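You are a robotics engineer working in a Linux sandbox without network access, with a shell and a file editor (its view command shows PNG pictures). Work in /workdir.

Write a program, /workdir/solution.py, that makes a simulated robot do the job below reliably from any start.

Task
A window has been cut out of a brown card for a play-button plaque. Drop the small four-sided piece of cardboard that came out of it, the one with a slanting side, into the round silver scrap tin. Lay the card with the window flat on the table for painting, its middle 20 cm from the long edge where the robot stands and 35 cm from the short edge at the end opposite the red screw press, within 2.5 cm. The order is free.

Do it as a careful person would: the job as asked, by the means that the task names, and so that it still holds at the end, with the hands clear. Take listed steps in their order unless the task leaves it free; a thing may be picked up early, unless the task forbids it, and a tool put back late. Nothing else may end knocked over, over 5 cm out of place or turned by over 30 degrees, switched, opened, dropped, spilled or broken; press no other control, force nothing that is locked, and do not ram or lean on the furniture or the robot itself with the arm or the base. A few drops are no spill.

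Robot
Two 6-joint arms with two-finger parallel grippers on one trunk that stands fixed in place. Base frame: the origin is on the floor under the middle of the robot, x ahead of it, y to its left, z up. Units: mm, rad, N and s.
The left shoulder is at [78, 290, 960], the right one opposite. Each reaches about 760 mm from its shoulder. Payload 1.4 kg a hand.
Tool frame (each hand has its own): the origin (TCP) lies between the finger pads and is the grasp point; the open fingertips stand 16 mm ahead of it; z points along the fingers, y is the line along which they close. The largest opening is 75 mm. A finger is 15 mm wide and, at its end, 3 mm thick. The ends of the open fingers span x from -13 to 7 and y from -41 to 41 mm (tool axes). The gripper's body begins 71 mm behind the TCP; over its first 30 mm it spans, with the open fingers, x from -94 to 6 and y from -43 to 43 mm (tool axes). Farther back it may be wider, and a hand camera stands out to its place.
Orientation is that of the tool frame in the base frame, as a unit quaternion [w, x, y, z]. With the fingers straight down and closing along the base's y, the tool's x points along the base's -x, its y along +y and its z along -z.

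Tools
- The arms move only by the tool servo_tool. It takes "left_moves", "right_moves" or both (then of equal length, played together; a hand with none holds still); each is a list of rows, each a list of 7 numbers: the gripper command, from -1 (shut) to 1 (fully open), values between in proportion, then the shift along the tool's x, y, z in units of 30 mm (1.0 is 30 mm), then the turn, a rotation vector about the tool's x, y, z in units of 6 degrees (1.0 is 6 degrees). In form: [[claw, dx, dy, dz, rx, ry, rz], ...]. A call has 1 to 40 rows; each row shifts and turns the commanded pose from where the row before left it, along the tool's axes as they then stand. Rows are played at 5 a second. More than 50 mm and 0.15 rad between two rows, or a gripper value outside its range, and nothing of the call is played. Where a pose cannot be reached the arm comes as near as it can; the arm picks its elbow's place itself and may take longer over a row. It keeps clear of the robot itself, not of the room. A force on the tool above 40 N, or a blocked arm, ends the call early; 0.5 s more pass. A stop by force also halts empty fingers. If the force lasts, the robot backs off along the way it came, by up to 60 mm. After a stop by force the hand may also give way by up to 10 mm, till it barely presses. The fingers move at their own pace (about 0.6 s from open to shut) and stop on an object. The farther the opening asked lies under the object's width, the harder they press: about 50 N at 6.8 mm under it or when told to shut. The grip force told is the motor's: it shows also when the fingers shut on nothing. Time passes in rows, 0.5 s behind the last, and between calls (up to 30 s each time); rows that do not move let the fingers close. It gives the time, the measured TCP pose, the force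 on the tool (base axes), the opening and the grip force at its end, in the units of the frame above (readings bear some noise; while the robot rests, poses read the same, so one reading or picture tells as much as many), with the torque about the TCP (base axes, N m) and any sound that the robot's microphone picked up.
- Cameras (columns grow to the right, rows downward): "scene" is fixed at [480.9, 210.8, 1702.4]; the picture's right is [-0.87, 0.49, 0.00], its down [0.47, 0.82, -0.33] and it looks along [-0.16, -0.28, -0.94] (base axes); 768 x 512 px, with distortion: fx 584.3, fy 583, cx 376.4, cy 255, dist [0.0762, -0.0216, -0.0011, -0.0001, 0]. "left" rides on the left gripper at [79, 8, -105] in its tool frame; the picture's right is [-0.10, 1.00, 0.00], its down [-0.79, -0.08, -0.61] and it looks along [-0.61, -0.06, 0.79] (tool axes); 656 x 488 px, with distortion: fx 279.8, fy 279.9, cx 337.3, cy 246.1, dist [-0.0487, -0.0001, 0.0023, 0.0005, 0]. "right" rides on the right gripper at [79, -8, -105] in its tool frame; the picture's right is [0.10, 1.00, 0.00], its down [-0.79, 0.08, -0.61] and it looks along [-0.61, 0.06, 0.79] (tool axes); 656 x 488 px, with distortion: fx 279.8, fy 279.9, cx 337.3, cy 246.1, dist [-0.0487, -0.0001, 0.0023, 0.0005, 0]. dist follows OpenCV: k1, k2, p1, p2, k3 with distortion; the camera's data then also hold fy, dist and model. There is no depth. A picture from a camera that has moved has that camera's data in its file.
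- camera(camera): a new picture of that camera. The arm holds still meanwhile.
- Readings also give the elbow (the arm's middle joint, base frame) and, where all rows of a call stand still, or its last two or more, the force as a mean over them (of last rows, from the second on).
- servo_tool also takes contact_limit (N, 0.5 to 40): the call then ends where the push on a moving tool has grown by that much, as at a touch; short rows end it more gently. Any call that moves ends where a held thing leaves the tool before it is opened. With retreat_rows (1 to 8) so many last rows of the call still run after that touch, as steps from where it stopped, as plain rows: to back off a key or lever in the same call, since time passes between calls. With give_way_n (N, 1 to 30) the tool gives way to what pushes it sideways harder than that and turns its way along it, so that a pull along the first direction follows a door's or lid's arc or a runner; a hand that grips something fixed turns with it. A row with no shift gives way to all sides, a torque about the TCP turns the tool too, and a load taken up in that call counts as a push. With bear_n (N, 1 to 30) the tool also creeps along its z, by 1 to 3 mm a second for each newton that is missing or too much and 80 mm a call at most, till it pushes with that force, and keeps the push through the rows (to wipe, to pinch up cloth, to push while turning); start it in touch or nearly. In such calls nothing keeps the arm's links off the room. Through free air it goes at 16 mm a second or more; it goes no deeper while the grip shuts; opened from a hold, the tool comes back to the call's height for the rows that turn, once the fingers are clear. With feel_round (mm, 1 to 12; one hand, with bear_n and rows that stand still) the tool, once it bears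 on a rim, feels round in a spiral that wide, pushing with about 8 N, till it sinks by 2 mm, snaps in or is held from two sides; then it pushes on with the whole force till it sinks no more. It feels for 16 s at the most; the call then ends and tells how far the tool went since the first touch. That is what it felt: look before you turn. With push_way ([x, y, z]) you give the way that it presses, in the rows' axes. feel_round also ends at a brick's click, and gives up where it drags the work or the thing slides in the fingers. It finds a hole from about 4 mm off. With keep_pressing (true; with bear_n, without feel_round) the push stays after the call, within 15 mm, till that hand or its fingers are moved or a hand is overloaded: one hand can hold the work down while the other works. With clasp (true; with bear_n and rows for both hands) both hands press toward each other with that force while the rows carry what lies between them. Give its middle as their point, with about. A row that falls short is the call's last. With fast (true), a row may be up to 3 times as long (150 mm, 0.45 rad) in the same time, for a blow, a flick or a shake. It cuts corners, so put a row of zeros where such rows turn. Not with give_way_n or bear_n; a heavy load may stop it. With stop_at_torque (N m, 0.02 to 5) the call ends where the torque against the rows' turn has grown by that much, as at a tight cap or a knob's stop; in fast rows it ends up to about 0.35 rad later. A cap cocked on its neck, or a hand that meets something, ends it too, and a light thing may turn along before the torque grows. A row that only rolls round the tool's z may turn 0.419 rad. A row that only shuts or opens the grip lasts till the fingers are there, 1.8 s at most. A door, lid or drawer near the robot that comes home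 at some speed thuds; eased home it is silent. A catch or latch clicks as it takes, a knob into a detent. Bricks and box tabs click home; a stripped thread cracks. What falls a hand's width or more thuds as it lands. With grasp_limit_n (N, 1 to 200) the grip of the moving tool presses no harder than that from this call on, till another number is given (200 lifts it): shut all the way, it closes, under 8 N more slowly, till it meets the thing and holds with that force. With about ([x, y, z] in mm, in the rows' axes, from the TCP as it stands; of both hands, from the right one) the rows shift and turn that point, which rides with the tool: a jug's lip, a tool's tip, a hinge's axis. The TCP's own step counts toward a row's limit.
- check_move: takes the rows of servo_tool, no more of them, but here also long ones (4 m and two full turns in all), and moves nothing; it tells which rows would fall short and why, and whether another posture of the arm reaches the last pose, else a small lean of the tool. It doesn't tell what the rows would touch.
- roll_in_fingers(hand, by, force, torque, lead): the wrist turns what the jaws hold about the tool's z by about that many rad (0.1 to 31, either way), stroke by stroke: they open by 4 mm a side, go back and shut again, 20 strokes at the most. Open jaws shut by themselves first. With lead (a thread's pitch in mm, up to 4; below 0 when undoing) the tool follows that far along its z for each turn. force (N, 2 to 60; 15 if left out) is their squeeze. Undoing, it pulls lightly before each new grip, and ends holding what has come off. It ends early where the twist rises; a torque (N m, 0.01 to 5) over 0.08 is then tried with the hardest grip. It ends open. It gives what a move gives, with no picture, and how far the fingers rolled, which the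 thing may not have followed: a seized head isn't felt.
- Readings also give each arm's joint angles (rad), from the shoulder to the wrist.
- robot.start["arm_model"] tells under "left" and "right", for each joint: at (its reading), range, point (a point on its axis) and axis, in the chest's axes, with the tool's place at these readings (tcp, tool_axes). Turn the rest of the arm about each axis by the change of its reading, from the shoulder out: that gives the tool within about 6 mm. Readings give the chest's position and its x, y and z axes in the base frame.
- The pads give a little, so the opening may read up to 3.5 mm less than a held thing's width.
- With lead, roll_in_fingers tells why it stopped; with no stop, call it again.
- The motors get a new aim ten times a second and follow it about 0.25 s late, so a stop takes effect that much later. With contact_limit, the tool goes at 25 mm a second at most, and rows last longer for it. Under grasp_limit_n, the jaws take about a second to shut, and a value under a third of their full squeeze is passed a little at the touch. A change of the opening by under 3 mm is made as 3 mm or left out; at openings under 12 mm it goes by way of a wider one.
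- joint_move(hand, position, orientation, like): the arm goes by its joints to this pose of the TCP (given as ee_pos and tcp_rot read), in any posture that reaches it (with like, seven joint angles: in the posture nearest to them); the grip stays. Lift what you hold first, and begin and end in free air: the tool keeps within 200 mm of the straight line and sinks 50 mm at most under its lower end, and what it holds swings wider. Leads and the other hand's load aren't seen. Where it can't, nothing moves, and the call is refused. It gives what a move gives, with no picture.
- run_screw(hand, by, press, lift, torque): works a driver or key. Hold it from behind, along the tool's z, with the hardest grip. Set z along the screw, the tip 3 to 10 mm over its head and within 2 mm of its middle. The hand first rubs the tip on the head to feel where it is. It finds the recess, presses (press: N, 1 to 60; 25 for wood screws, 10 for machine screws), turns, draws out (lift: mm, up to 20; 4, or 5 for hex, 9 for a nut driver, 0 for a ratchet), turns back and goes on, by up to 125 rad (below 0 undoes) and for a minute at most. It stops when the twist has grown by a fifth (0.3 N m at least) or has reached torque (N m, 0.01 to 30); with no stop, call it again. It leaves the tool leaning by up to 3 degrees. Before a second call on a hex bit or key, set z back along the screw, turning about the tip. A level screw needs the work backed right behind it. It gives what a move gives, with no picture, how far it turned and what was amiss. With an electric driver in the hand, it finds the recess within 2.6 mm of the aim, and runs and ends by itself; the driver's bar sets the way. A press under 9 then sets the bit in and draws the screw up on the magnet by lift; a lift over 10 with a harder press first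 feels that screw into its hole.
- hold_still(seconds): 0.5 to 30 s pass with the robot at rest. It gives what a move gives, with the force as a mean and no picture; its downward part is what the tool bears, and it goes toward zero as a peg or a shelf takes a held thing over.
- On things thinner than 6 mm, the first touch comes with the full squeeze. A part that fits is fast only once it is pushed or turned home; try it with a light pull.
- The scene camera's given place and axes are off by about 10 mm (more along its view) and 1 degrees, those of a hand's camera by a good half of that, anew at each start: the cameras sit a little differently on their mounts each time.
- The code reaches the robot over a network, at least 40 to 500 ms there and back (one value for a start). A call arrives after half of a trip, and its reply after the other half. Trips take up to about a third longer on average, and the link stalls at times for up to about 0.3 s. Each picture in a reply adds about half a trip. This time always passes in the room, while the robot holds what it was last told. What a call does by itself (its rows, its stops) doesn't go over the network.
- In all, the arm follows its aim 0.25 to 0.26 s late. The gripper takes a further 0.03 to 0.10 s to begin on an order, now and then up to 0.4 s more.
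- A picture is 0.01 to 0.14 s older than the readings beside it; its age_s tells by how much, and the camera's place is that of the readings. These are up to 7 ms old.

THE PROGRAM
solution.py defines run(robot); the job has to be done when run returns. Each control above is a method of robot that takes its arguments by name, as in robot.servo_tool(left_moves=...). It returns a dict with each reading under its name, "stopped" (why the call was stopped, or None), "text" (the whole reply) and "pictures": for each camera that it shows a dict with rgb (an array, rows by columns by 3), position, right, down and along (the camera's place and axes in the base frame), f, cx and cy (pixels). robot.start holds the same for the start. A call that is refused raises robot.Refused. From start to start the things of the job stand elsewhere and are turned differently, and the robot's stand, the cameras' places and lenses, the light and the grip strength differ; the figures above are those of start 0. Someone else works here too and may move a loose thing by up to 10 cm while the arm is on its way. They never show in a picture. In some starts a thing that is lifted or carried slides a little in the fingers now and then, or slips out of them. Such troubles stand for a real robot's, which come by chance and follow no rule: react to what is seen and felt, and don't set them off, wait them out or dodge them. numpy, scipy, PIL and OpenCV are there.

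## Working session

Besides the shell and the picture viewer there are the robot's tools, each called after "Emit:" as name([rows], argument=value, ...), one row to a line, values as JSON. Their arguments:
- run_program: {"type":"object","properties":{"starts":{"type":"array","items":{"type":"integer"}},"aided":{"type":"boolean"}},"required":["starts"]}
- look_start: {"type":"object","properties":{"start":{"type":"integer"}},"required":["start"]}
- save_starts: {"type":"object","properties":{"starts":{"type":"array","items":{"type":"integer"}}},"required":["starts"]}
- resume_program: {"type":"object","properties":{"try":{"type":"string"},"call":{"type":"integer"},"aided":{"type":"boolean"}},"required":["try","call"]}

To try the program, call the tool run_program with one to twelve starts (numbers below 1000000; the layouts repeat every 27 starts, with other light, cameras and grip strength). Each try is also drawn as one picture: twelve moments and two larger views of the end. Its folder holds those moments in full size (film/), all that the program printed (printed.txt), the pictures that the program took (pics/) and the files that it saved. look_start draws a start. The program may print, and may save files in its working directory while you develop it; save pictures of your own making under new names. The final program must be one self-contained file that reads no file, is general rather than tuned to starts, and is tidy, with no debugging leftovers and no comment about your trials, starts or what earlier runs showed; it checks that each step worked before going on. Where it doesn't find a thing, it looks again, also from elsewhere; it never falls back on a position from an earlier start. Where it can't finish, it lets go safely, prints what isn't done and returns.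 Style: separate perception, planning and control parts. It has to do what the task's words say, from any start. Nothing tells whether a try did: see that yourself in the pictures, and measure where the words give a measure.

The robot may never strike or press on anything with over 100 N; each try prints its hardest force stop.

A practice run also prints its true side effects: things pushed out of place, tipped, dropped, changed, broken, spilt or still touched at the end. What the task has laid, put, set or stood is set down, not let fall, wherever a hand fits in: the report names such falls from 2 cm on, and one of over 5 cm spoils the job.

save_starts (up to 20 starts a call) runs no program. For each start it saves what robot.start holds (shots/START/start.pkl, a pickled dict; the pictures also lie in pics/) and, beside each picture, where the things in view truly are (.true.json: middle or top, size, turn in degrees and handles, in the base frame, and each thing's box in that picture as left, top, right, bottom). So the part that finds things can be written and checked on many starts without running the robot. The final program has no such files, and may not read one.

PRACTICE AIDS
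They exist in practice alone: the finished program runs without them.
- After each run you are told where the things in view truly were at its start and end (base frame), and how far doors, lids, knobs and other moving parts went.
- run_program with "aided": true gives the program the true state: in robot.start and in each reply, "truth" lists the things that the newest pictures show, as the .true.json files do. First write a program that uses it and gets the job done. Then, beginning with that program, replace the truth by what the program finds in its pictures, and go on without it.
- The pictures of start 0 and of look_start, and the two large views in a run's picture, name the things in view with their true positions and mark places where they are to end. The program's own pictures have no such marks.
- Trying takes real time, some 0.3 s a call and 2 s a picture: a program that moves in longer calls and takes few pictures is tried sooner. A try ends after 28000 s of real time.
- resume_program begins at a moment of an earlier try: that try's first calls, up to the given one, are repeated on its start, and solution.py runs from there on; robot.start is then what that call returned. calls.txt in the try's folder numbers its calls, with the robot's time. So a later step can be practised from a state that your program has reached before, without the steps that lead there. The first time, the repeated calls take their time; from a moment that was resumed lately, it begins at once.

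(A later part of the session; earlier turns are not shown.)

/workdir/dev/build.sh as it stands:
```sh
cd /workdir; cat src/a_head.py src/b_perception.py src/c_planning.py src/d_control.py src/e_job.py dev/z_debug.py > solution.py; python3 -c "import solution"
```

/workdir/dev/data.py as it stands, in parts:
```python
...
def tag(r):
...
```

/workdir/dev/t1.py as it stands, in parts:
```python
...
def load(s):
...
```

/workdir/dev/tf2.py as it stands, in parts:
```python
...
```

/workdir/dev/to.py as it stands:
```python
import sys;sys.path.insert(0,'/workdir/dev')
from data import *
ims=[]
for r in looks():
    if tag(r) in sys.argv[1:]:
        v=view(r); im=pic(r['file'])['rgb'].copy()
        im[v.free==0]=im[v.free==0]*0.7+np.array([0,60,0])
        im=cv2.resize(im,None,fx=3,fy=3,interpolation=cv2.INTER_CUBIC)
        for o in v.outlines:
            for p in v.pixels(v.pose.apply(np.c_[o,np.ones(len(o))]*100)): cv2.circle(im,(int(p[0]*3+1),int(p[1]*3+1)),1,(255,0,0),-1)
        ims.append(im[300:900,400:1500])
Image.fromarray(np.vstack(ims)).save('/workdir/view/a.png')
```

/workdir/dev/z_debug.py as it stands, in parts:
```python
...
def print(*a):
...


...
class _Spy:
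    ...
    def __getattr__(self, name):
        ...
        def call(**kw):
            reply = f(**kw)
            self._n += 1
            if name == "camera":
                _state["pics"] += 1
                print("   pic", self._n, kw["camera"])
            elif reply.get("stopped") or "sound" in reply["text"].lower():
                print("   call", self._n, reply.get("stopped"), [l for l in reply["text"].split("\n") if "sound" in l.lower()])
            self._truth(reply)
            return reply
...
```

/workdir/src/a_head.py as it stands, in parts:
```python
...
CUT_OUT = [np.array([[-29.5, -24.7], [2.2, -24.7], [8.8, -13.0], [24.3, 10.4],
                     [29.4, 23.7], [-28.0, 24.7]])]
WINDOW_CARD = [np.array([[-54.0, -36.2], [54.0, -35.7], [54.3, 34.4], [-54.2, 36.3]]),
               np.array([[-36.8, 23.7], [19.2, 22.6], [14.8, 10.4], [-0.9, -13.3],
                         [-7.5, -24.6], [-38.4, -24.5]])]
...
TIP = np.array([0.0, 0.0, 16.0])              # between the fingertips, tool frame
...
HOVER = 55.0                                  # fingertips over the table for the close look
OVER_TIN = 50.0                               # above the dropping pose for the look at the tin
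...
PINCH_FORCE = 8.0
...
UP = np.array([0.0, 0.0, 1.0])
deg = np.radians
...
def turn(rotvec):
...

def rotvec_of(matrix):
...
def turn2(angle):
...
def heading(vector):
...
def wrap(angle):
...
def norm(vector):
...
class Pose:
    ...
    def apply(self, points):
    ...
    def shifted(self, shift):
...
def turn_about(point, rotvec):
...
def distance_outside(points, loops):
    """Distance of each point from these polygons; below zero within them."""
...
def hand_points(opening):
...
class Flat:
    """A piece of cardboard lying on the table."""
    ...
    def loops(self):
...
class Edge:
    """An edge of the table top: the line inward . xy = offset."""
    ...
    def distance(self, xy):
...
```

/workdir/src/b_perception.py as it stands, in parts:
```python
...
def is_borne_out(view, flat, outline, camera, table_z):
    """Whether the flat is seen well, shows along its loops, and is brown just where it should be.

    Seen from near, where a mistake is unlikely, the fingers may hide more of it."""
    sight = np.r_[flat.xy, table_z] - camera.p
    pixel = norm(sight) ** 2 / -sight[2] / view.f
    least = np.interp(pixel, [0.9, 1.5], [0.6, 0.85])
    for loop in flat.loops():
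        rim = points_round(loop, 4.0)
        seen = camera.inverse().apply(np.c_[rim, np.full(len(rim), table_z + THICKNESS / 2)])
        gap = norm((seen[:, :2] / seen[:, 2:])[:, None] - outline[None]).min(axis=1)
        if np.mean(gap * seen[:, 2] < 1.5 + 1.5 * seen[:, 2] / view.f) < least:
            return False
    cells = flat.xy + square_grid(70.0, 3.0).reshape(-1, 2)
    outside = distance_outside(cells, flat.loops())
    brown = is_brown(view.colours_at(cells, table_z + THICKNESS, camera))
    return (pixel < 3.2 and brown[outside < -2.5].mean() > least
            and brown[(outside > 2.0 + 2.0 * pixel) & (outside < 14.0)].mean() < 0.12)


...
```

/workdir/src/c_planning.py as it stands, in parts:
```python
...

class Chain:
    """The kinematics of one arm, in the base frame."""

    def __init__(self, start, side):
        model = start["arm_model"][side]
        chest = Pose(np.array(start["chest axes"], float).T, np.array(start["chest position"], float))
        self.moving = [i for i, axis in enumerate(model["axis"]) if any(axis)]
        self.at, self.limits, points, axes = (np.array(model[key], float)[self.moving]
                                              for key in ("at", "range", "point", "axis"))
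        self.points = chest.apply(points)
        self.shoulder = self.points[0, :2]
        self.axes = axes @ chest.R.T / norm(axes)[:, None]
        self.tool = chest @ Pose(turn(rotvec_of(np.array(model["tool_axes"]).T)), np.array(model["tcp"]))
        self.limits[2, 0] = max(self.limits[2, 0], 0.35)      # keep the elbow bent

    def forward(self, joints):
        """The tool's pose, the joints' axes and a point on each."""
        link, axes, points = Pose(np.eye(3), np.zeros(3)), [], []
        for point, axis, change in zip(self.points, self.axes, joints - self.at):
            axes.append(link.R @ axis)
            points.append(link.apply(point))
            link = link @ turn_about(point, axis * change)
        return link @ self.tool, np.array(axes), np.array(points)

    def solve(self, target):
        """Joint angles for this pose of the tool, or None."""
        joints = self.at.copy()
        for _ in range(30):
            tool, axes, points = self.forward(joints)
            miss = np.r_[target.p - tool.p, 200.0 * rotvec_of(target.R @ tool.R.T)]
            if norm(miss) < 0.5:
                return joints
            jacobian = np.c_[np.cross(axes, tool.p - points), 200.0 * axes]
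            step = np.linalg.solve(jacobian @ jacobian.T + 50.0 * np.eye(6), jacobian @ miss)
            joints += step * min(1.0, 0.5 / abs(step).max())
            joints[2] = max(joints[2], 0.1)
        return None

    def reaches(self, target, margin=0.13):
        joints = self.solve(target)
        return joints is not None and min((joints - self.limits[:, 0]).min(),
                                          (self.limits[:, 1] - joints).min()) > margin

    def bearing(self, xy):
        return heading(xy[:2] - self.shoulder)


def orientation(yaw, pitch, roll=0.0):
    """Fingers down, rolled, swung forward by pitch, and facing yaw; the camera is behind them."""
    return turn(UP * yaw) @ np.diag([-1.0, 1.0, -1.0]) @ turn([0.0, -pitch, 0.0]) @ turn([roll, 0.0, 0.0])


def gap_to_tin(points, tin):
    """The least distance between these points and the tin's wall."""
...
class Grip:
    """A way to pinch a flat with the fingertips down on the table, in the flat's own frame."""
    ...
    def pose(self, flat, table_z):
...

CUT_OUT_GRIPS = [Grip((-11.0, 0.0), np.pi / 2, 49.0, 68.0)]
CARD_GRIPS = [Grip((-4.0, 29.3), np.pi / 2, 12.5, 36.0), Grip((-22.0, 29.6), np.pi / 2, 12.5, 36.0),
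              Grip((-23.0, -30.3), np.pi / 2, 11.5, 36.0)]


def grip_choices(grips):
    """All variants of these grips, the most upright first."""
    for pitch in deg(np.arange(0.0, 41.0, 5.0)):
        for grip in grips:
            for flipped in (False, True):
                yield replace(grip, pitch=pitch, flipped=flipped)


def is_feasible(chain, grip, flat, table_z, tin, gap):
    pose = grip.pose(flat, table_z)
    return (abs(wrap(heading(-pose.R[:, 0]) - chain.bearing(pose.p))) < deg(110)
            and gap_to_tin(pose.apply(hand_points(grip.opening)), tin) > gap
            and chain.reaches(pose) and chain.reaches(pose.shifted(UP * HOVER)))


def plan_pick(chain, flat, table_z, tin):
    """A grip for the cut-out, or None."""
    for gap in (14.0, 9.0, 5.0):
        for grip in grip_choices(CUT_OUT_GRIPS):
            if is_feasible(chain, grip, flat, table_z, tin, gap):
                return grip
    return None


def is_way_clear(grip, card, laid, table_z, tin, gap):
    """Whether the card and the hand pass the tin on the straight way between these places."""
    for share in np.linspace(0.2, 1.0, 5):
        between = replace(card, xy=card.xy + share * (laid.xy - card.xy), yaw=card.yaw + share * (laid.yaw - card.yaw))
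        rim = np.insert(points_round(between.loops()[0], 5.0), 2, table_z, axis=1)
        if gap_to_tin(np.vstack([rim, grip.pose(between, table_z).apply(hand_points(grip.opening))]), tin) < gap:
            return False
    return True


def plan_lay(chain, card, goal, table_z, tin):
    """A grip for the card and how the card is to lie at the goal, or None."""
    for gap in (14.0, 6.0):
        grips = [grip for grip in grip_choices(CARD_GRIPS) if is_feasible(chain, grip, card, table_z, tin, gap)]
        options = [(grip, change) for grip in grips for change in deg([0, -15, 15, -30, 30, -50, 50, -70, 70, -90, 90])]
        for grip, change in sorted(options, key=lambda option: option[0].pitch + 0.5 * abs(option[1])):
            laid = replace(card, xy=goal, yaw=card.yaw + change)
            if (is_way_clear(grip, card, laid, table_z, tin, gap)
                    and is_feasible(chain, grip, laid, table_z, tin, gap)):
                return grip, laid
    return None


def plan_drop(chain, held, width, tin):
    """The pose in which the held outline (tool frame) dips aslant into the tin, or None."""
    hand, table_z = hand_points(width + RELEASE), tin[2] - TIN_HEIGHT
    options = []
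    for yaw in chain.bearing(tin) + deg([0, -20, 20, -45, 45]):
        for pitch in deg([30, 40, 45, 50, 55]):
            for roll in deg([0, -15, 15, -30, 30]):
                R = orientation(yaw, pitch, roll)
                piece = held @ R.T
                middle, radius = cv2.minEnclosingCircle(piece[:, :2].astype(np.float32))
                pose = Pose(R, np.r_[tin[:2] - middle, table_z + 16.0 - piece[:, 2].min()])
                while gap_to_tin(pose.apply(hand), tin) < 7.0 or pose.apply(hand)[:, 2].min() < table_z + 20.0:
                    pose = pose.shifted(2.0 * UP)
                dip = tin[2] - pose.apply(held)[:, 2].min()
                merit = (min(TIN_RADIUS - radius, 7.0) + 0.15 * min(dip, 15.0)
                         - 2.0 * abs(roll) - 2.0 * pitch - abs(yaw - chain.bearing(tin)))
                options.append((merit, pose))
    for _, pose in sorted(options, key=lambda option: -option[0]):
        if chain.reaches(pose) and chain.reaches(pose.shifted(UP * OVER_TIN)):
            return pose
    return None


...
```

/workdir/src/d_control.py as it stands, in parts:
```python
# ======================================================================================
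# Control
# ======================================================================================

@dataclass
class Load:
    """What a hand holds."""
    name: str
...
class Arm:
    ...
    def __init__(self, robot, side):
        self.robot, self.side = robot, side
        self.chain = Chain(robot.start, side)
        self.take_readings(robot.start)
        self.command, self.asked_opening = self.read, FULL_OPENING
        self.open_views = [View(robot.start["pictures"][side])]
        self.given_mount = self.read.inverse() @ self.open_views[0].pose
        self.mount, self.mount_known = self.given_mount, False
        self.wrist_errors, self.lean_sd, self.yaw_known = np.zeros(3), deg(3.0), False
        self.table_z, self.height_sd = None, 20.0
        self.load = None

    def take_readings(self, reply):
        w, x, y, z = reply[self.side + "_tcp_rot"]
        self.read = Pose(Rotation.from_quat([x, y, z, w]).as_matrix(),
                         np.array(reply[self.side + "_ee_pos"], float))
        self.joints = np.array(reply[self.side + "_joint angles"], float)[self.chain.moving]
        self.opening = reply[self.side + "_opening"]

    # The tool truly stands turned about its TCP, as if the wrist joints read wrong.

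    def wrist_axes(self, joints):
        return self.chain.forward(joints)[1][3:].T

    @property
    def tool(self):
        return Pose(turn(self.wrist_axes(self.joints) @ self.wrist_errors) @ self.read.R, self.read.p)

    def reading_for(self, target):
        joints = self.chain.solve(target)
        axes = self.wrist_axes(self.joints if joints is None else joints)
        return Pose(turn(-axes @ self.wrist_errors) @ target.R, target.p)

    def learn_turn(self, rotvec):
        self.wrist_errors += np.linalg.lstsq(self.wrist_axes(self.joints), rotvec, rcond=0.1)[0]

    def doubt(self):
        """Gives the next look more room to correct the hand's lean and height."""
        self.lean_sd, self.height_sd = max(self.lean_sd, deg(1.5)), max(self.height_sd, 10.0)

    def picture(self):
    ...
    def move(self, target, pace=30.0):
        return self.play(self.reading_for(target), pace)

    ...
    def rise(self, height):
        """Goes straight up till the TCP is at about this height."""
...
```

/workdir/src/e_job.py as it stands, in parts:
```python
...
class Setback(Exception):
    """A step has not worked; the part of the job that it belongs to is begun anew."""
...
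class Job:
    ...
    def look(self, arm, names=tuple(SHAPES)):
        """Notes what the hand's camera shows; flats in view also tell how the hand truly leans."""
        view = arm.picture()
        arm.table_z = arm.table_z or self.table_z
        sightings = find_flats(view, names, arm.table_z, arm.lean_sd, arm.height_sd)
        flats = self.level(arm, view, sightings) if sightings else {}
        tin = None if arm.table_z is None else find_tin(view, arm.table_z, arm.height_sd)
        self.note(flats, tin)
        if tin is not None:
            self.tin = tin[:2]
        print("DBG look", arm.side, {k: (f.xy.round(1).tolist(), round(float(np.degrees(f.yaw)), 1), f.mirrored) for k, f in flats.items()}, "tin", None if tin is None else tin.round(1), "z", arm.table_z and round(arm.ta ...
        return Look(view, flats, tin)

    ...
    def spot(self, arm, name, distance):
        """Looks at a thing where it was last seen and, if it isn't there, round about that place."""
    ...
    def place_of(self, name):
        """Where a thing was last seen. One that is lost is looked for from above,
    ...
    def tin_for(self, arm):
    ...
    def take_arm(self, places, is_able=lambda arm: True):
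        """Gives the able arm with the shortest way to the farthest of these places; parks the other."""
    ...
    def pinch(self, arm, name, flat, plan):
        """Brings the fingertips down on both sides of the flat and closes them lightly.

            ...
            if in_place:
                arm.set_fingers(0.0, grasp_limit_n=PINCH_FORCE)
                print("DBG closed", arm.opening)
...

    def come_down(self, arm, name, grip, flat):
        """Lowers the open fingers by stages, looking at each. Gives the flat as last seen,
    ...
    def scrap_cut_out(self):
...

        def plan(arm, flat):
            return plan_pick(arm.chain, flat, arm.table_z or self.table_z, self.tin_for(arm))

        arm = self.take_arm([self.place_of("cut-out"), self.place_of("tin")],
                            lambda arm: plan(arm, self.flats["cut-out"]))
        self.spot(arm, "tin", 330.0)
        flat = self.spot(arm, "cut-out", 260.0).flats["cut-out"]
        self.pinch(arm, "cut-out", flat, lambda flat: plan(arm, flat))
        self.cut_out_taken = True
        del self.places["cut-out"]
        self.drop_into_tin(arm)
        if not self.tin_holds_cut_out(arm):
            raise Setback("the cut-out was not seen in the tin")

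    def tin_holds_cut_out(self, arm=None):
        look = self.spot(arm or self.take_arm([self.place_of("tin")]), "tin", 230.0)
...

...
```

View /workdir/view/a.png

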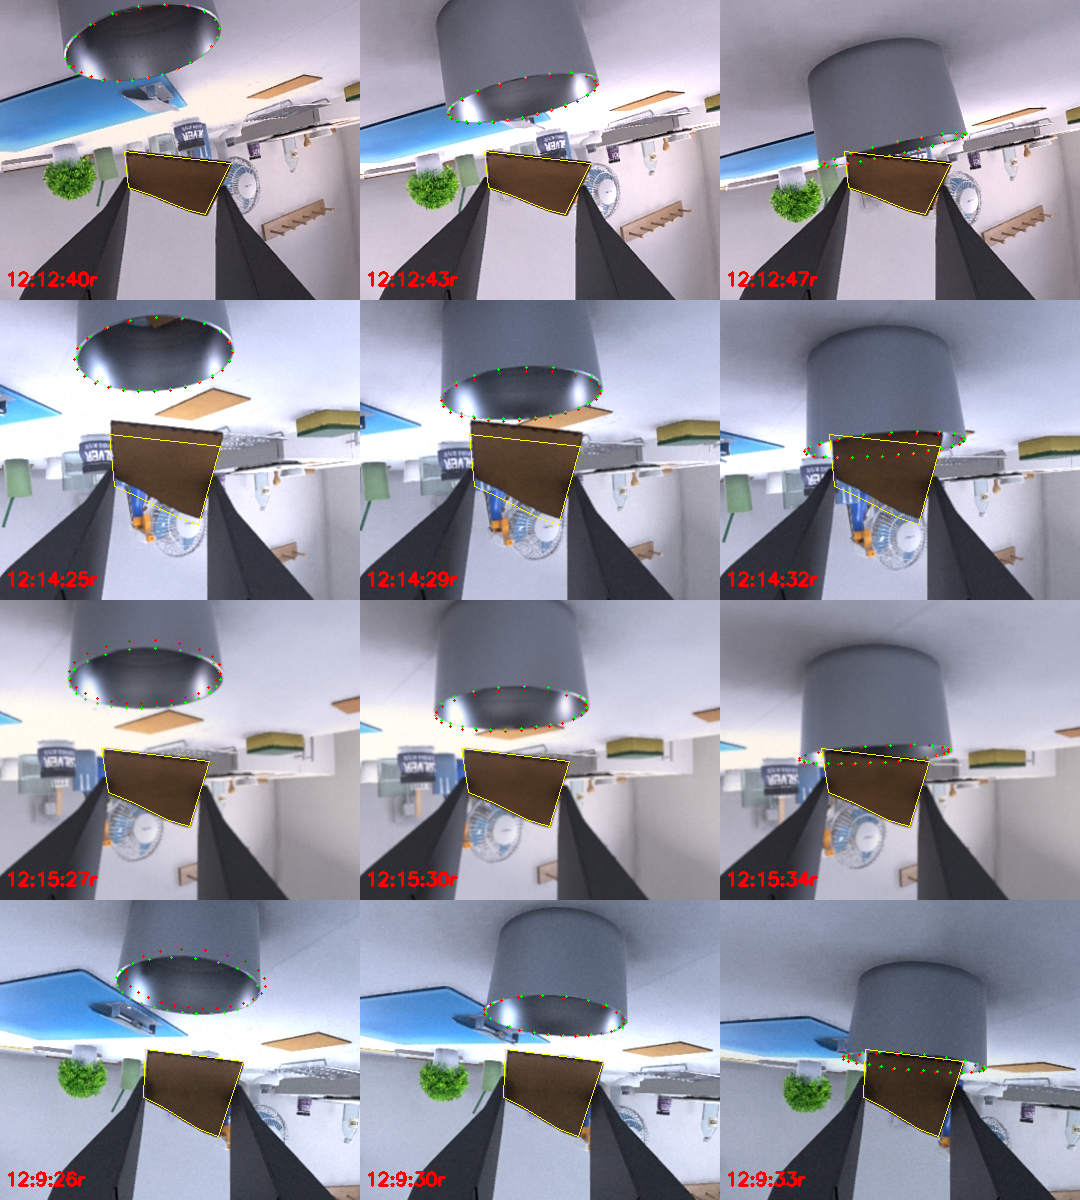

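```bash
cd /workdir && ls runs/013_start18/pics/*.png | xargs -n1 basename | tr '\n' ' ' | cut -c1-700; echo; ls runs/013_start14/pics/*.png | xargs -n1 basename | tr '\n' ' '; echo; head -60 runs/013_start18/calls.txt | tail -22 | cut -c1-100
```

```text
000_left.png 000_right.png 000_scene.png 002_left.png 005_right.png 006_scene.png 008_right.png 011_right.png 013_right.png 017_right.png 020_right.png 025_right.png 030_right.png 033_right.png 038_right.png 042_left.png 045_left.png 048_left.png 055_left.png 059_left.png 062_left.png 065_left.png 069_left.png 073_left.png 075_left.png 079_left.png 083_left.png 088_left.png 090_left.png 094_left.png 100_left.png 103_left.png 106_left.png 110_left.png 114_left.png 117_left.png 120_left.png 123_left.png 126_left.png 130_left.png 132_left.png 136_left.png 142_left.png 146_left.png 148_left.png 153_left.png 156_left.png 

000_left.png 000_right.png 000_scene.png 002_left.png 005_right.png 006_scene.png 008_right.png 011_right.png 013_right.png 018_right.png 022_right.png 027_right.png 031_right.png 034_right.png 039_right.png 043_left.png 046_left.png 049_left.png 052_left.png 056_left.png 059_left.png 062_left.png 067_left.png 076_left.png 079_left.png 082_left.png 086_left.png 104_left.png 107_left.png 111_left.png 115_left.png 117_left.png 119_left.png 123_left.png 125_left.png 130_left.png 133_left.png 136_left.png 140_left.png 144_left.png 146_left.png 152_left.png 
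39 56.2 s servo_tool
40 56.3 s camera
41 57.8 s servo_tool
42 58.6 s servo_tool
43 59.5 s servo_tool
44 61.0 s servo_tool
45 61.8 s servo_tool
46 62.0 s camera
47 64.6 s servo_tool
48 67.0 s servo_tool
49 67.2 s camera
50 71.7 s servo_tool
51 72.0 s camera
52 74.0 s servo_tool
53 74.9 s servo_tool
54 75.0 s camera
55 77.0 s servo_tool
56 77.8 s servo_tool
57 78.0 s camera
58 80.5 s servo_tool
59 83.0 s servo_tool
60 83.2 s camera
```

```bash
cd /workdir && sed -i 's/print("   pic", self._n, kw\["camera"\])/print("   pic #" + str(_state["pics"]), "call", self._n, kw["camera"])/' dev/z_debug.py && cat >> dev/data.py <<'EOF'
def named(r,names): return tag(r) in names or ':'.join(tag(r).split(':')[:2])+f":#{r['index']}" in names
EOF
sed -i 's/if tag(r) in sys.argv\[\([12]\):\]/if named(r,sys.argv[\1:])/' dev/tf2.py dev/to.py
python3 dev/tf2.py card 13:18:55l 13:14:111l 2>/dev/null | grep -v nan; python3 dev/to.py 13:18:55l 13:14:111l
```

```text
Traceback (most recent call last):
  File "/workdir/dev/to.py", line 5, in <module>
    if named(r,sys.argv[1:]):
       ~~~~~^^^^^^^^^^^^^^^^
  File "/workdir/dev/data.py", line 35, in named
    def named(r,names): return tag(r) in names or ':'.join(tag(r).split(':')[:2])+f":#{r['index']}" in names
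                                                                                       ~^^^^^^^^^
KeyError: 'index'
```

View /workdir/view/a.png

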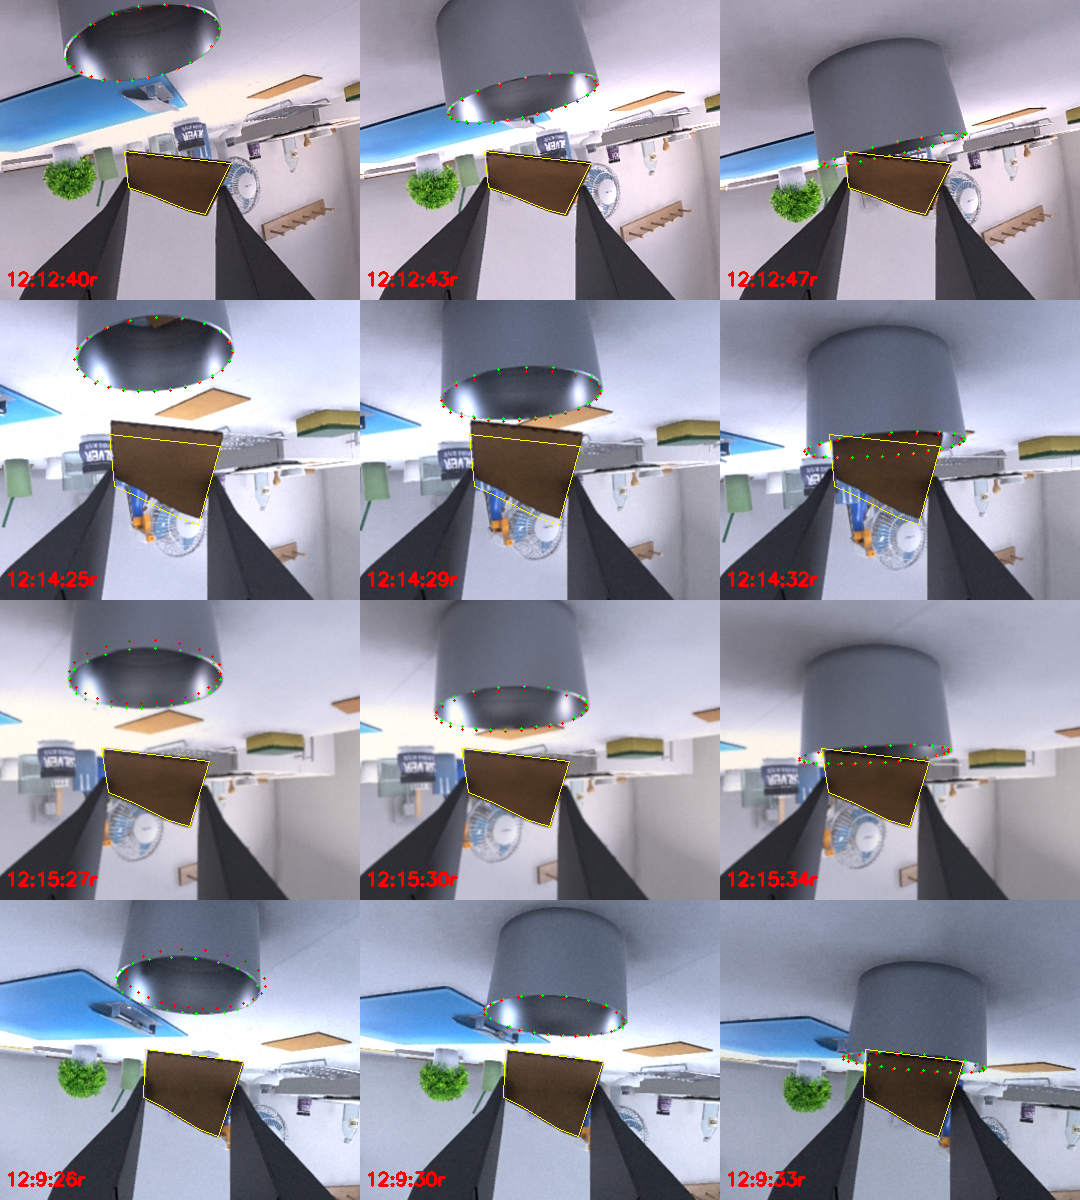

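```bash
cd /workdir && sed -i "s/r\['index'\]}\" in names/r.get('index')}\" in names/" dev/data.py && rm view/a.png; python3 dev/tf2.py card 13:18:55l 13:14:111l 2>/dev/null | grep -v nan; python3 dev/to.py 13:18:55l 13:14:111l; ls view/a.png
```

```text
13:14:111l
   [636.  59.] False 1.6 [0.93 0.91] 0.82 0.01
   [798.  79.] False 5.4 [0.63 0.  ] 0.75 0.14
   [798.  79.] True 5.4 [0.62 0.  ] 0.75 0.09
   [798.  80.] True 5.4 [0.63 0.  ] 0.74 0.14
13:18:55l
   [603. 266.] False 1.6 [0.9  0.72] 0.77 0.0
view/a.png
```

```bash
cd /workdir && sed -i 's/least = np.interp(pixel, \[0.9, 1.5\], \[0.6, 0.85\])/least = np.interp(norm(sight), [230.0, 380.0], [0.6, 0.85])/' src/b_perception.py && cat > dev/tk.py <<'EOF'
import sys;sys.path.insert(0,'/workdir/dev')
from data import *
st=pickle.load(open('/workdir/shots/14/start.pkl','rb'))
ch=Chain(st,'left'); print(np.array(st['arm_model']['left']['range']), ch.points.round(), ch.tool.p)
def rd(t,err):
    j=ch.solve(t); ax=ch.forward(j)[1][3:].T
    return Pose(turn(-ax@deg(err))@t.R,t.p)
for xy,gi,p,err in(((622.4,50),0,30,[-3.9,-1.1,-.7]),((638.9,61),1,30,[-3.7,-1,-.8]),((674,104),1,35,[4.2,-1.2,.7]),((674,104),1,35,[-4.2,-1.2,.7]),((674,104),1,40,[-4.2,-1.2,.7])):
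    t=replace(CARD_GRIPS[gi],pitch=deg(p)).pose(Flat(WINDOW_CARD,np.array(xy,float),deg(5)),753.)
    for dz in (0,55):
        a=ch.solve(t.shifted(UP*dz)); b=ch.solve(rd(t.shifted(UP*dz),err)) if a is not None else None
        print(xy,p,dz,a,b)
EOF
python3 dev/tk.py
```

```text
[[-2.58  3.02]
 [-1.54  2.06]
 [ 0.    0.  ]
 [ 0.03  3.05]
 [-1.54  1.54]
 [ 0.03  3.11]
 [-2.06  2.06]] [[  60.  300.  919.]
 [  77.  290.  960.]
 [ 129.  261. 1217.]
 [ 348.  138. 1233.]
 [ 381.  119. 1158.]
 [ 347.  139. 1123.]] [301.23 140.24 992.9 ]
(622.4, 50) 30 0 [0.42 1.27 0.69 0.72 1.82 0.45] None
(622.4, 50) 30 55 [0.42 1.24 0.53 0.9  1.82 0.45] None
(638.9, 61) 30 0 [0.4  1.22 0.78 0.67 1.81 0.43] [0.41 1.37 0.47 0.9  1.83 0.45]
(638.9, 61) 30 55 [0.4  1.18 0.65 0.84 1.81 0.43] None
(674, 104) 35 0 [0.32 1.22 0.82 0.53 1.8  0.34] [0.33 1.14 1.01 0.34 1.82 0.33]
(674, 104) 35 55 [0.32 1.16 0.73 0.68 1.8  0.34] [0.33 1.06 0.95 0.49 1.82 0.33]
(674, 104) 35 0 [0.32 1.22 0.82 0.53 1.8  0.34] [0.33 1.37 0.51 0.77 1.82 0.33]
(674, 104) 35 55 [0.32 1.16 0.73 0.68 1.8  0.34] None
(674, 104) 40 0 [0.33 1.13 1.05 0.31 1.84 0.33] [0.34 1.21 0.86 0.49 1.86 0.32]
(674, 104) 40 55 [0.33 1.04 0.99 0.46 1.84 0.33] [0.34 1.14 0.77 0.65 1.86 0.32]
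```

```bash
cd /workdir && python3 - <<'EOF'
p='src/c_planning.py'; s=open(p).read()
old=s[s.index('class Chain:'):s.index('def orientation')]
new='''class Chain:
    """The kinematics of one arm, in the base frame.

    The tool truly stands turned about its TCP, as if the wrist joints read wrong by wrist_errors."""

    def __init__(self, start, side):
        model = start["arm_model"][side]
        chest = Pose(np.array(start["chest axes"], float).T, np.array(start["chest position"], float))
        self.moving = [i for i, axis in enumerate(model["axis"]) if any(axis)]
        self.at, self.limits, points, axes = (np.array(model[key], float)[self.moving]
                                              for key in ("at", "range", "point", "axis"))
        self.points = chest.apply(points)
        self.shoulder = self.points[0, :2]
        self.axes = axes @ chest.R.T / norm(axes)[:, None]
        self.tool = chest @ Pose(turn(rotvec_of(np.array(model["tool_axes"]).T)), np.array(model["tcp"]))
        self.wrist_errors = np.zeros(3)

    def forward(self, joints):
        """The tool's pose, the joints' axes and a point on each."""
        link, axes, points = Pose(np.eye(3), np.zeros(3)), [], []
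        for point, axis, change in zip(self.points, self.axes, joints - self.at):
            axes.append(link.R @ axis)
            points.append(link.apply(point))
            link = link @ turn_about(point, axis * change)
        return link @ self.tool, np.array(axes), np.array(points)

    def solve(self, target):
        """The joint angles that come nearest to this pose of the tool, and whether they give it."""
        joints = self.at.copy()
        for _ in range(30):
            tool, axes, points = self.forward(joints)
            miss = np.r_[target.p - tool.p, 200.0 * rotvec_of(target.R @ tool.R.T)]
            if norm(miss) < 0.5:
                return joints, True
            jacobian = np.c_[np.cross(axes, tool.p - points), 200.0 * axes]
            step = np.linalg.solve(jacobian @ jacobian.T + 50.0 * np.eye(6), jacobian @ miss)
            joints += step * min(1.0, 0.5 / abs(step).max())
            joints[ELBOW] = max(joints[ELBOW], 0.1)
        return joints, False

    def wrist_axes(self, joints):
        return self.forward(joints)[1][3:].T

    def reading_for(self, target):
        """What the arm reads when the tool truly has this pose."""
        axes = self.wrist_axes(self.solve(target)[0])
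        return Pose(turn(-axes @ self.wrist_errors) @ target.R, target.p)

    def reaches(self, target, bend=EASY_BEND):
        joints, solved = self.solve(self.reading_for(target))
        return (solved and joints[ELBOW] > bend
                and min((joints - self.limits[:, 0]).min(), (self.limits[:, 1] - joints).min()) > 0.13)

    def bearing(self, xy):
        return heading(xy[:2] - self.shoulder)


'''
s=s.replace(old,new)
s=s.replace('''# ======================================================================================

class Chain''','''# ======================================================================================

ELBOW = 2                            # its place among the joints
EASY_BEND, LEAST_BEND = 0.65, 0.4    # of the elbow: a stretched arm reads and moves poorly


class Chain''')
old=s[s.index('CUT_OUT_GRIPS ='):s.index('def is_way_clear')]
new='''CUT_OUT_GRIPS = [Grip((-11.0, 0.0), np.pi / 2, 49.0, 68.0)]
CARD_GRIPS = [Grip((-4.0, 29.3), np.pi / 2, 12.5, 36.0), Grip((-22.0, 29.6), np.pi / 2, 12.5, 36.0),
              Grip((-23.0, -30.3), np.pi / 2, 11.5, 36.0)]
CUT_OUT_TOUCHES = [Grip(point, across, 0.0, 14.0) for across in deg([90, 45, 135, 0])
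                   for point in ((-7.0, 3.0), (-12.0, -8.0), (-12.0, 10.0), (3.0, 10.0))]


def grip_choices(grips):
    """All variants of these grips, the most upright first."""
    for pitch in deg(np.arange(0.0, 41.0, 5.0)):
        for grip in grips:
            for flipped in (False, True):
                yield replace(grip, pitch=pitch, flipped=flipped)


def is_feasible(chain, grip, flat, table_z, tin, gap, bend):
    pose = grip.pose(flat, table_z)
    return (abs(wrap(heading(-pose.R[:, 0]) - chain.bearing(pose.p))) < deg(110)
            and gap_to_tin(pose.apply(hand_points(grip.opening)), tin) > gap
            and chain.reaches(pose, bend) and chain.reaches(pose.shifted(UP * HOVER), bend))


def plan_grip(chain, grips, flat, table_z, tin):
    """The most upright of these grips that has room, or None."""
    for gap, bend in ((14.0, EASY_BEND), (8.0, EASY_BEND), (8.0, LEAST_BEND)):
        for grip in grip_choices(grips):
            if is_feasible(chain, grip, flat, table_z, tin, gap, bend):
                return grip
    return None


def plan_draw(chain, flat, table_z, tin, long_edge):
    """A touch on the cut-out and a shift that takes it clear of the tin to be gripped, or None."""
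    touch = plan_grip(chain, CUT_OUT_TOUCHES, flat, table_z, tin)
    if touch is None:
        return None
    for way in heading(flat.xy - tin[:2]) + deg([0, -30, 30, -60, 60, -85, 85]):
        drawn = replace(flat, xy=flat.xy + DRAW * turn2(way)[:, 0])
        if ((long_edge is None or long_edge.distance(drawn.xy) > min(55.0, long_edge.distance(flat.xy)))
                and is_feasible(chain, touch, drawn, table_z, tin, 8.0, LEAST_BEND)
                and plan_grip(chain, CUT_OUT_GRIPS, drawn, table_z, tin)):
            return touch, drawn.xy - flat.xy
    return None


'''
s=s.replace(old,new)
old=s[s.index('    for gap in (14.0, 6.0):'):s.index('def plan_drop')]
new='''    for gap, bend in ((14.0, EASY_BEND), (6.0, EASY_BEND), (6.0, LEAST_BEND)):
        grips = [grip for grip in grip_choices(CARD_GRIPS) if is_feasible(chain, grip, card, table_z, tin, gap, bend)]
        options = [(grip, change) for grip in grips for change in deg([0, -15, 15, -30, 30, -50, 50, -70, 70, -90, 90])]
        for grip, change in sorted(options, key=lambda option: option[0].pitch + 0.5 * abs(option[1])):
            laid = replace(card, xy=goal, yaw=card.yaw + change)
            if (is_way_clear(grip, card, laid, table_z, tin, gap)
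                    and is_feasible(chain, grip, laid, table_z, tin, gap, bend)):
                return grip, laid
    return None


'''
s=s.replace(old,new)
s=s.replace('''    for _, pose in sorted(options, key=lambda option: -option[0]):
        if chain.reaches(pose) and chain.reaches(pose.shifted(UP * OVER_TIN)):
            return pose
    return None''','''    for bend in (EASY_BEND, LEAST_BEND):
        for _, pose in sorted(options, key=lambda option: -option[0]):
            if chain.reaches(pose, bend) and chain.reaches(pose.shifted(UP * OVER_TIN), bend):
                return pose
    return None''')
open(p,'w').write(s)

p='src/a_head.py'; s=open(p).read()
s=s.replace('''PINCH_FORCE''','''DRAW = 40.0                                   # how far a cut-out beside the tin is drawn from it
PINCH_FORCE''',1)
open(p,'w').write(s)

p='src/d_control.py'; s=open(p).read()
old=s[s.index('    # The tool truly stands'):s.index('    def doubt')]
new='''    @property
    def tool(self):
        """The tool's pose, corrected."""
        return Pose(turn(self.chain.wrist_axes(self.joints) @ self.chain.wrist_errors) @ self.read.R, self.read.p)

    def learn_turn(self, rotvec):
        self.chain.wrist_errors += np.linalg.lstsq(self.chain.wrist_axes(self.joints), rotvec, rcond=0.1)[0]

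'''
s=s.replace(old,new)
s=s.replace("self.wrist_errors, self.lean_sd, self.yaw_known = np.zeros(3), deg(3.0), False","self.lean_sd, self.yaw_known = deg(3.0), False")
s=s.replace("self.reading_for(","self.chain.reading_for(")
open(p,'w').write(s)

p='src/e_job.py'; s=open(p).read()
s=s.replace("np.degrees(arm.wrist_errors)","np.degrees(arm.chain.wrist_errors)")
old=s[s.index('        def plan(arm, flat):\n            return plan_pick'):s.index('        self.cut_out_taken = True')]
new='''        def plan(arm, flat):
            return plan_grip(arm.chain, CUT_OUT_GRIPS, flat, arm.table_z or self.table_z, self.tin_for(arm))

        arm = self.take_arm([self.place_of("cut-out"), self.place_of("tin")],
                            lambda arm: plan(arm, self.flats["cut-out"]))
        self.spot(arm, "tin", 330.0)
        flat = self.spot(arm, "cut-out", 260.0).flats["cut-out"]
        if plan(arm, flat) is None:
            self.draw_from_tin(arm, flat)
            flat = self.spot(arm, "cut-out", 260.0).flats["cut-out"]
        self.pinch(arm, "cut-out", flat, lambda flat: plan(arm, flat))
'''
s=s.replace(old,new)
s=s.replace('''    def tin_holds_cut_out(''','''    def draw_from_tin(self, arm, flat):
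        """Sets the fingertips on a cut-out that lies too near the tin for a grip and draws it away."""
        plan = plan_draw(arm.chain, flat, arm.table_z, self.tin_for(arm), self.long_edge)
        if plan is None:
            raise Setback("no grip on the cut-out is in reach")
        touch, shift = plan
        print("DBG draw", touch, shift)
        arm.asked_opening = touch.opening
        if self.come_down(arm, "cut-out", touch, flat)[1]:
            arm.shift(np.r_[shift, 0.0], 5.0)
        arm.rise(arm.table_z + TIP[2] + HOVER)

    def tin_holds_cut_out(''')
open(p,'w').write(s)
EOF
sh dev/build.sh; rm -f log.txt; cat > dev/tp.py <<'EOF'
import sys;sys.path.insert(0,'/workdir/dev')
from data import *
st=pickle.load(open('/workdir/shots/14/start.pkl','rb'))
chs=[Chain(st,s) for s in ('right','left')]
for x0 in (424,574):
  for d in (0,10,20):
    row=[];t=time.time()
    for a in range(0,360,30):
        f=Flat(CUT_OUT,np.array([x0,-60.]),0.)
        w=turn2(deg(a))[:,0]; r=next(r for r in range(40,120) if distance_outside((f.xy+r*w)[None],f.loops())[0]>40+d)
        tin=np.r_[f.xy+r*w,802.]
        g=[plan_grip(c,CUT_OUT_GRIPS,f,760.,tin) for c in chs]
        if any(g): row.append(f"{a}:g{np.degrees((g[0] or g[1]).pitch):.0f}"); continue
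        g=[plan_draw(c,f,760.,tin,Edge(np.array([1.,0]),x0-104)) for c in chs]
        row.append(f"{a}:"+'/'.join('X' if k is None else f"d{np.degrees(k[0].pitch):.0f}" for k in g))
    print(x0,d,*row,round(time.time()-t))
EOF
python3 dev/tp.py
```

```text
424 0 0:g20 30:g30 60:d0/d0 90:d35/d0 120:d0/d10 150:d0/d10 180:g0 210:g0 240:d0/d0 270:d0/d0 300:d0/d20 330:d0/d40 1
424 10 0:g15 30:g20 60:g40 90:d0/d0 120:d0/d0 150:g0 180:g0 210:g0 240:d0/d0 270:d0/d0 300:d0/d0 330:g40 1
424 20 0:g10 30:g15 60:g35 90:d0/d0 120:d0/d0 150:g0 180:g0 210:g0 240:d0/d0 270:d0/d0 300:g40 330:g30 1
574 0 0:g25 30:g30 60:d25/d35 90:d35/d40 120:d35/X 150:d35/X 180:g25 210:d25/X 240:d25/d35 270:d25/d40 300:d40/d35 330:d25/d40 13
574 10 0:g25 30:g25 60:g40 90:d25/d40 120:d25/d40 150:d25/X 180:g25 210:d25/d35 240:d25/d35 270:d25/d35 300:d25/d35 330:g40 18
574 20 0:g25 30:g25 60:g35 90:d25/d40 120:d25/d40 150:g25 180:g25 210:g25 240:d25/d35 270:d25/d35 300:g40 330:g30 12
```

Emit:
run_program(starts=[13,14,18,20,21,22,23,25], aided=true)

```text
start 13: the program ran to its end; ended at 120 s after 84 calls; force stops 0; side effects: none; picture: runs/014_start13/film.png
truly, at the start (base frame, mm): cardboard cut-out middle [424.0, -40.0, 761.0], turned -90.0 degrees; scrap tin middle [494.0, -162.0, 781.0], turned 36.0 degrees; window card middle [450.0, 270.0, 761.0], turned -90.0 degrees; front strip top [450.0, -350.0, 760.0], turned -90.0 degrees; cardboard offcut middle [482.0, -149.0, 765.0], turned 44.0 degrees; cardboard offcut middle [494.0, -162.0, 765.0], turned 38.0 degrees; cardboard offcut middle [505.0, -176.0, 765.0], turned 32.0 degrees
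truly, at the end (base frame, mm): cardboard cut-out middle [497.0, -161.0, 780.0], turned -67.0 degrees; scrap tin middle [494.0, -162.0, 781.0], turned 36.0 degrees; window card middle [520.0, 103.0, 761.0], turned -88.0 degrees; front strip top [450.0, -350.0, 760.0], turned -90.0 degrees; press-out ring middle [638.0, -540.0, 775.0], turned -90.0 degrees; sponge middle [650.0, 375.0, 776.0]; cardboard offcut middle [505.0, -176.0, 765.0], turned 32.0 degrees; cardboard offcut middle [482.0, -149.0, 765.0], turned 44.0 degrees
truly, parts that move: board clip turns from 0 (shut) to 28 (open) degrees: -0 at the start, -0 to -0 on the way, -0 at the end
Done: the cut-out is in the tin and the card lies at its place.

start 14: the program ran to its end; ended at 116 s after 77 calls; force stops 0; side effects: none; picture: runs/014_start14/film.png
truly, at the start (base frame, mm): cardboard cut-out middle [524.0, -90.0, 761.0], turned -90.0 degrees; scrap tin middle [639.0, -90.0, 781.0], turned 162.0 degrees; window card middle [550.0, 220.0, 761.0], turned -90.0 degrees; front strip top [550.0, -400.0, 760.0], turned -90.0 degrees; cardboard offcut middle [635.0, -108.0, 765.0], turned 170.0 degrees; cardboard offcut middle [639.0, -90.0, 765.0], turned 164.0 degrees; cardboard offcut middle [644.0, -73.0, 765.0], turned 158.0 degrees
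truly, at the end (base frame, mm): cardboard cut-out middle [641.0, -89.0, 782.0], turned -54.0 degrees; scrap tin middle [639.0, -90.0, 781.0], turned 162.0 degrees; window card middle [627.0, 46.0, 761.0], turned -88.0 degrees; front strip top [550.0, -400.0, 760.0], turned -90.0 degrees
truly, parts that move: board clip turns from 0 (shut) to 28 (open) degrees: -0 at the start, -0 to -0 on the way, -0 at the end
Setback: the table was not felt under the card
Done: the cut-out is in the tin and the card lies at its place.

start 18: the program ran to its end; ended at 114 s after 83 calls; force stops 0; side effects: none; picture: runs/014_start18/film.png
truly, at the start (base frame, mm): cardboard cut-out middle [574.0, -40.0, 761.0], turned -90.0 degrees; scrap tin middle [654.0, -51.0, 781.0], turned -95.0 degrees; window card middle [600.0, 270.0, 761.0], turned -90.0 degrees; front strip top [600.0, -350.0, 760.0], turned -90.0 degrees; cardboard offcut middle [636.0, -51.0, 765.0], turned -99.0 degrees
truly, at the end (base frame, mm): cardboard cut-out middle [656.0, -49.0, 780.0], turned -45.0 degrees; scrap tin middle [654.0, -51.0, 781.0], turned -95.0 degrees; window card middle [668.0, 96.0, 761.0], turned -90.0 degrees; front strip top [600.0, -350.0, 760.0], turned -90.0 degrees
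truly, parts that move: board clip turns from 0 (shut) to 28 (open) degrees: -0 at the start, -0 to -0 on the way, -0 at the end
Done: the cut-out is in the tin and the card lies at its place.

start 20: the program ran to its end; ended at 86 s after 66 calls; force stops 0; side effects: none; picture: runs/014_start20/film.png
truly, at the start (base frame, mm): cardboard cut-out middle [424.0, -40.0, 761.0], turned -90.0 degrees; scrap tin middle [518.0, -106.0, 781.0], turned 169.0 degrees; window card middle [450.0, 270.0, 761.0], turned -90.0 degrees; front strip top [450.0, -350.0, 760.0], turned -90.0 degrees; cardboard offcut middle [520.0, -88.0, 765.0], turned 165.0 degrees; cardboard offcut middle [518.0, -106.0, 765.0], turned 171.0 degrees; cardboard offcut middle [517.0, -124.0, 765.0], turned 177.0 degrees; press-out ring middle [638.0, -540.0, 775.0], turned -90.0 degrees
truly, at the end (base frame, mm): cardboard cut-out middle [521.0, -105.0, 781.0], turned -60.0 degrees; scrap tin middle [518.0, -106.0, 781.0], turned 169.0 degrees; window card middle [520.0, 105.0, 761.0], turned -89.0 degrees; front strip top [450.0, -350.0, 760.0], turned -90.0 degrees; sponge middle [650.0, 375.0, 776.0]; press-out ring middle [638.0, -540.0, 775.0], turned -90.0 degrees
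truly, parts that move: board clip turns from 0 (shut) to 28 (open) degrees: -0 at the start, -0 to -0 on the way, -0 at the end
Done: the cut-out is in the tin and the card lies at its place.

start 21: the program ran to its end; ended at 91 s after 57 calls; force stops 0; side effects: none; picture: runs/014_start21/film.png
truly, at the start (base frame, mm): cardboard cut-out middle [524.0, -40.0, 761.0], turned -90.0 degrees; scrap tin middle [618.0, -195.0, 781.0], turned 13.0 degrees; window card middle [550.0, 270.0, 761.0], turned -90.0 degrees; front strip top [550.0, -350.0, 760.0], turned -90.0 degrees; cardboard offcut middle [612.0, -178.0, 765.0], turned 21.0 degrees; cardboard offcut middle [617.0, -195.0, 765.0], turned 15.0 degrees; cardboard offcut middle [623.0, -213.0, 765.0], turned 9.0 degrees
truly, at the end (base frame, mm): cardboard cut-out middle [620.0, -194.0, 781.0], turned -70.0 degrees; scrap tin middle [618.0, -195.0, 781.0], turned 13.0 degrees; window card middle [619.0, 100.0, 761.0], turned -89.0 degrees; front strip top [550.0, -350.0, 760.0], turned -90.0 degrees; cardboard offcut middle [623.0, -212.0, 765.0], turned 9.0 degrees
truly, parts that move: board clip turns from 0 (shut) to 28 (open) degrees: -0 at the start, -0 to -0 on the way, -0 at the end
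Done: the cut-out is in the tin and the card lies at its place.

start 22: the program ran to its end; ended at 219 s after 151 calls; force stops 0; side effects: none; picture: runs/014_start22/film.png
truly, at the start (base frame, mm): cardboard cut-out middle [524.0, -90.0, 761.0], turned -90.0 degrees; scrap tin middle [627.0, -205.0, 781.0], turned 137.0 degrees; window card middle [550.0, 220.0, 761.0], turned -90.0 degrees; front strip top [550.0, -400.0, 760.0], turned -90.0 degrees; cardboard offcut middle [616.0, -219.0, 765.0], turned 145.0 degrees; cardboard offcut middle [627.0, -205.0, 765.0], turned 139.0 degrees; cardboard offcut middle [639.0, -191.0, 765.0], turned 133.0 degrees
truly, at the end (base frame, mm): cardboard cut-out middle [630.0, -205.0, 781.0], turned -71.0 degrees; scrap tin middle [627.0, -205.0, 781.0], turned 137.0 degrees; window card middle [623.0, 49.0, 761.0], turned -89.0 degrees; cardboard offcut middle [616.0, -219.0, 765.0], turned 145.0 degrees
truly, parts that move: board clip turns from 0 (shut) to 28 (open) degrees: -0 at the start, -0 to -0 on the way, -0 at the end
Setback: the cut-out did not stay where it was seen
Setback: the cut-out did not stay where it was seen
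Setback: the cut-out did not stay where it was seen
Setback: the cut-out did not stay where it was seen
Setback: the cut-out did not stay where it was seen
Setback: the cut-out did not stay where it was seen
Setback: the cut-out did not stay where it was seen
Done: the cut-out is in the tin and the card lies at its place.

start 23: the program ran to its end; ended at 80 s after 59 calls; force stops 0; side effects: none; picture: runs/014_start23/film.png
truly, at the start (base frame, mm): cardboard cut-out middle [374.0, -40.0, 761.0], turned -90.0 degrees; scrap tin middle [433.0, -121.0, 781.0], turned 175.0 degrees; window card middle [400.0, 270.0, 761.0], turned -90.0 degrees; front strip top [400.0, -350.0, 760.0], turned -90.0 degrees; cardboard offcut middle [433.0, -139.0, 765.0], turned -177.0 degrees; cardboard offcut middle [433.0, -121.0, 765.0], turned 177.0 degrees; cardboard offcut middle [434.0, -103.0, 765.0], turned 171.0 degrees; sponge middle [600.0, 375.0, 776.0]; face card middle [645.0, 125.0, 761.0], turned -96.0 degrees; board clip middle [665.0, -136.0, 776.0], turned to -0.0 degrees (shut 0.0, open 28.0)
truly, at the end (base frame, mm): cardboard cut-out middle [435.0, -119.0, 781.0], turned -39.0 degrees; scrap tin middle [433.0, -121.0, 781.0], turned 175.0 degrees; window card middle [472.0, 94.0, 761.0], turned -90.0 degrees; front strip top [400.0, -350.0, 760.0], turned -90.0 degrees; press-out ring middle [588.0, -540.0, 775.0], turned -90.0 degrees; sponge middle [600.0, 375.0, 776.0]; cardboard offcut middle [433.0, -139.0, 765.0], turned -177.0 degrees; cardboard offcut middle [434.0, -103.0, 765.0], turned 171.0 degrees
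truly, parts that move: board clip turns from 0 (shut) to 28 (open) degrees: -0 at the start, -0 to -0 on the way, -0 at the end
Done: the cut-out is in the tin and the card lies at its place.

start 25: the program ran to its end; ended at 82 s after 56 calls; force stops 0; side effects: none; picture: runs/014_start25/film.png
truly, at the start (base frame, mm): cardboard cut-out middle [574.0, -90.0, 761.0], turned -90.0 degrees; scrap tin middle [667.0, -117.0, 781.0], turned 123.0 degrees; window card middle [600.0, 220.0, 761.0], turned -90.0 degrees; front strip top [600.0, -400.0, 760.0], turned -90.0 degrees; cardboard offcut middle [653.0, -129.0, 765.0], turned 131.0 degrees; cardboard offcut middle [667.0, -118.0, 765.0], turned 125.0 degrees; cardboard offcut middle [682.0, -106.0, 765.0], turned 119.0 degrees
truly, at the end (base frame, mm): cardboard cut-out middle [670.0, -116.0, 781.0], turned -52.0 degrees; scrap tin middle [667.0, -117.0, 781.0], turned 123.0 degrees; window card middle [667.0, 52.0, 761.0], turned -89.0 degrees; front strip top [600.0, -400.0, 760.0], turned -90.0 degrees
truly, parts that move: board clip turns from 0 (shut) to 28 (open) degrees: -0 at the start, -0 to -0 on the way, -0 at the end
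Done: the cut-out is in the tin and the card lies at its place.
```

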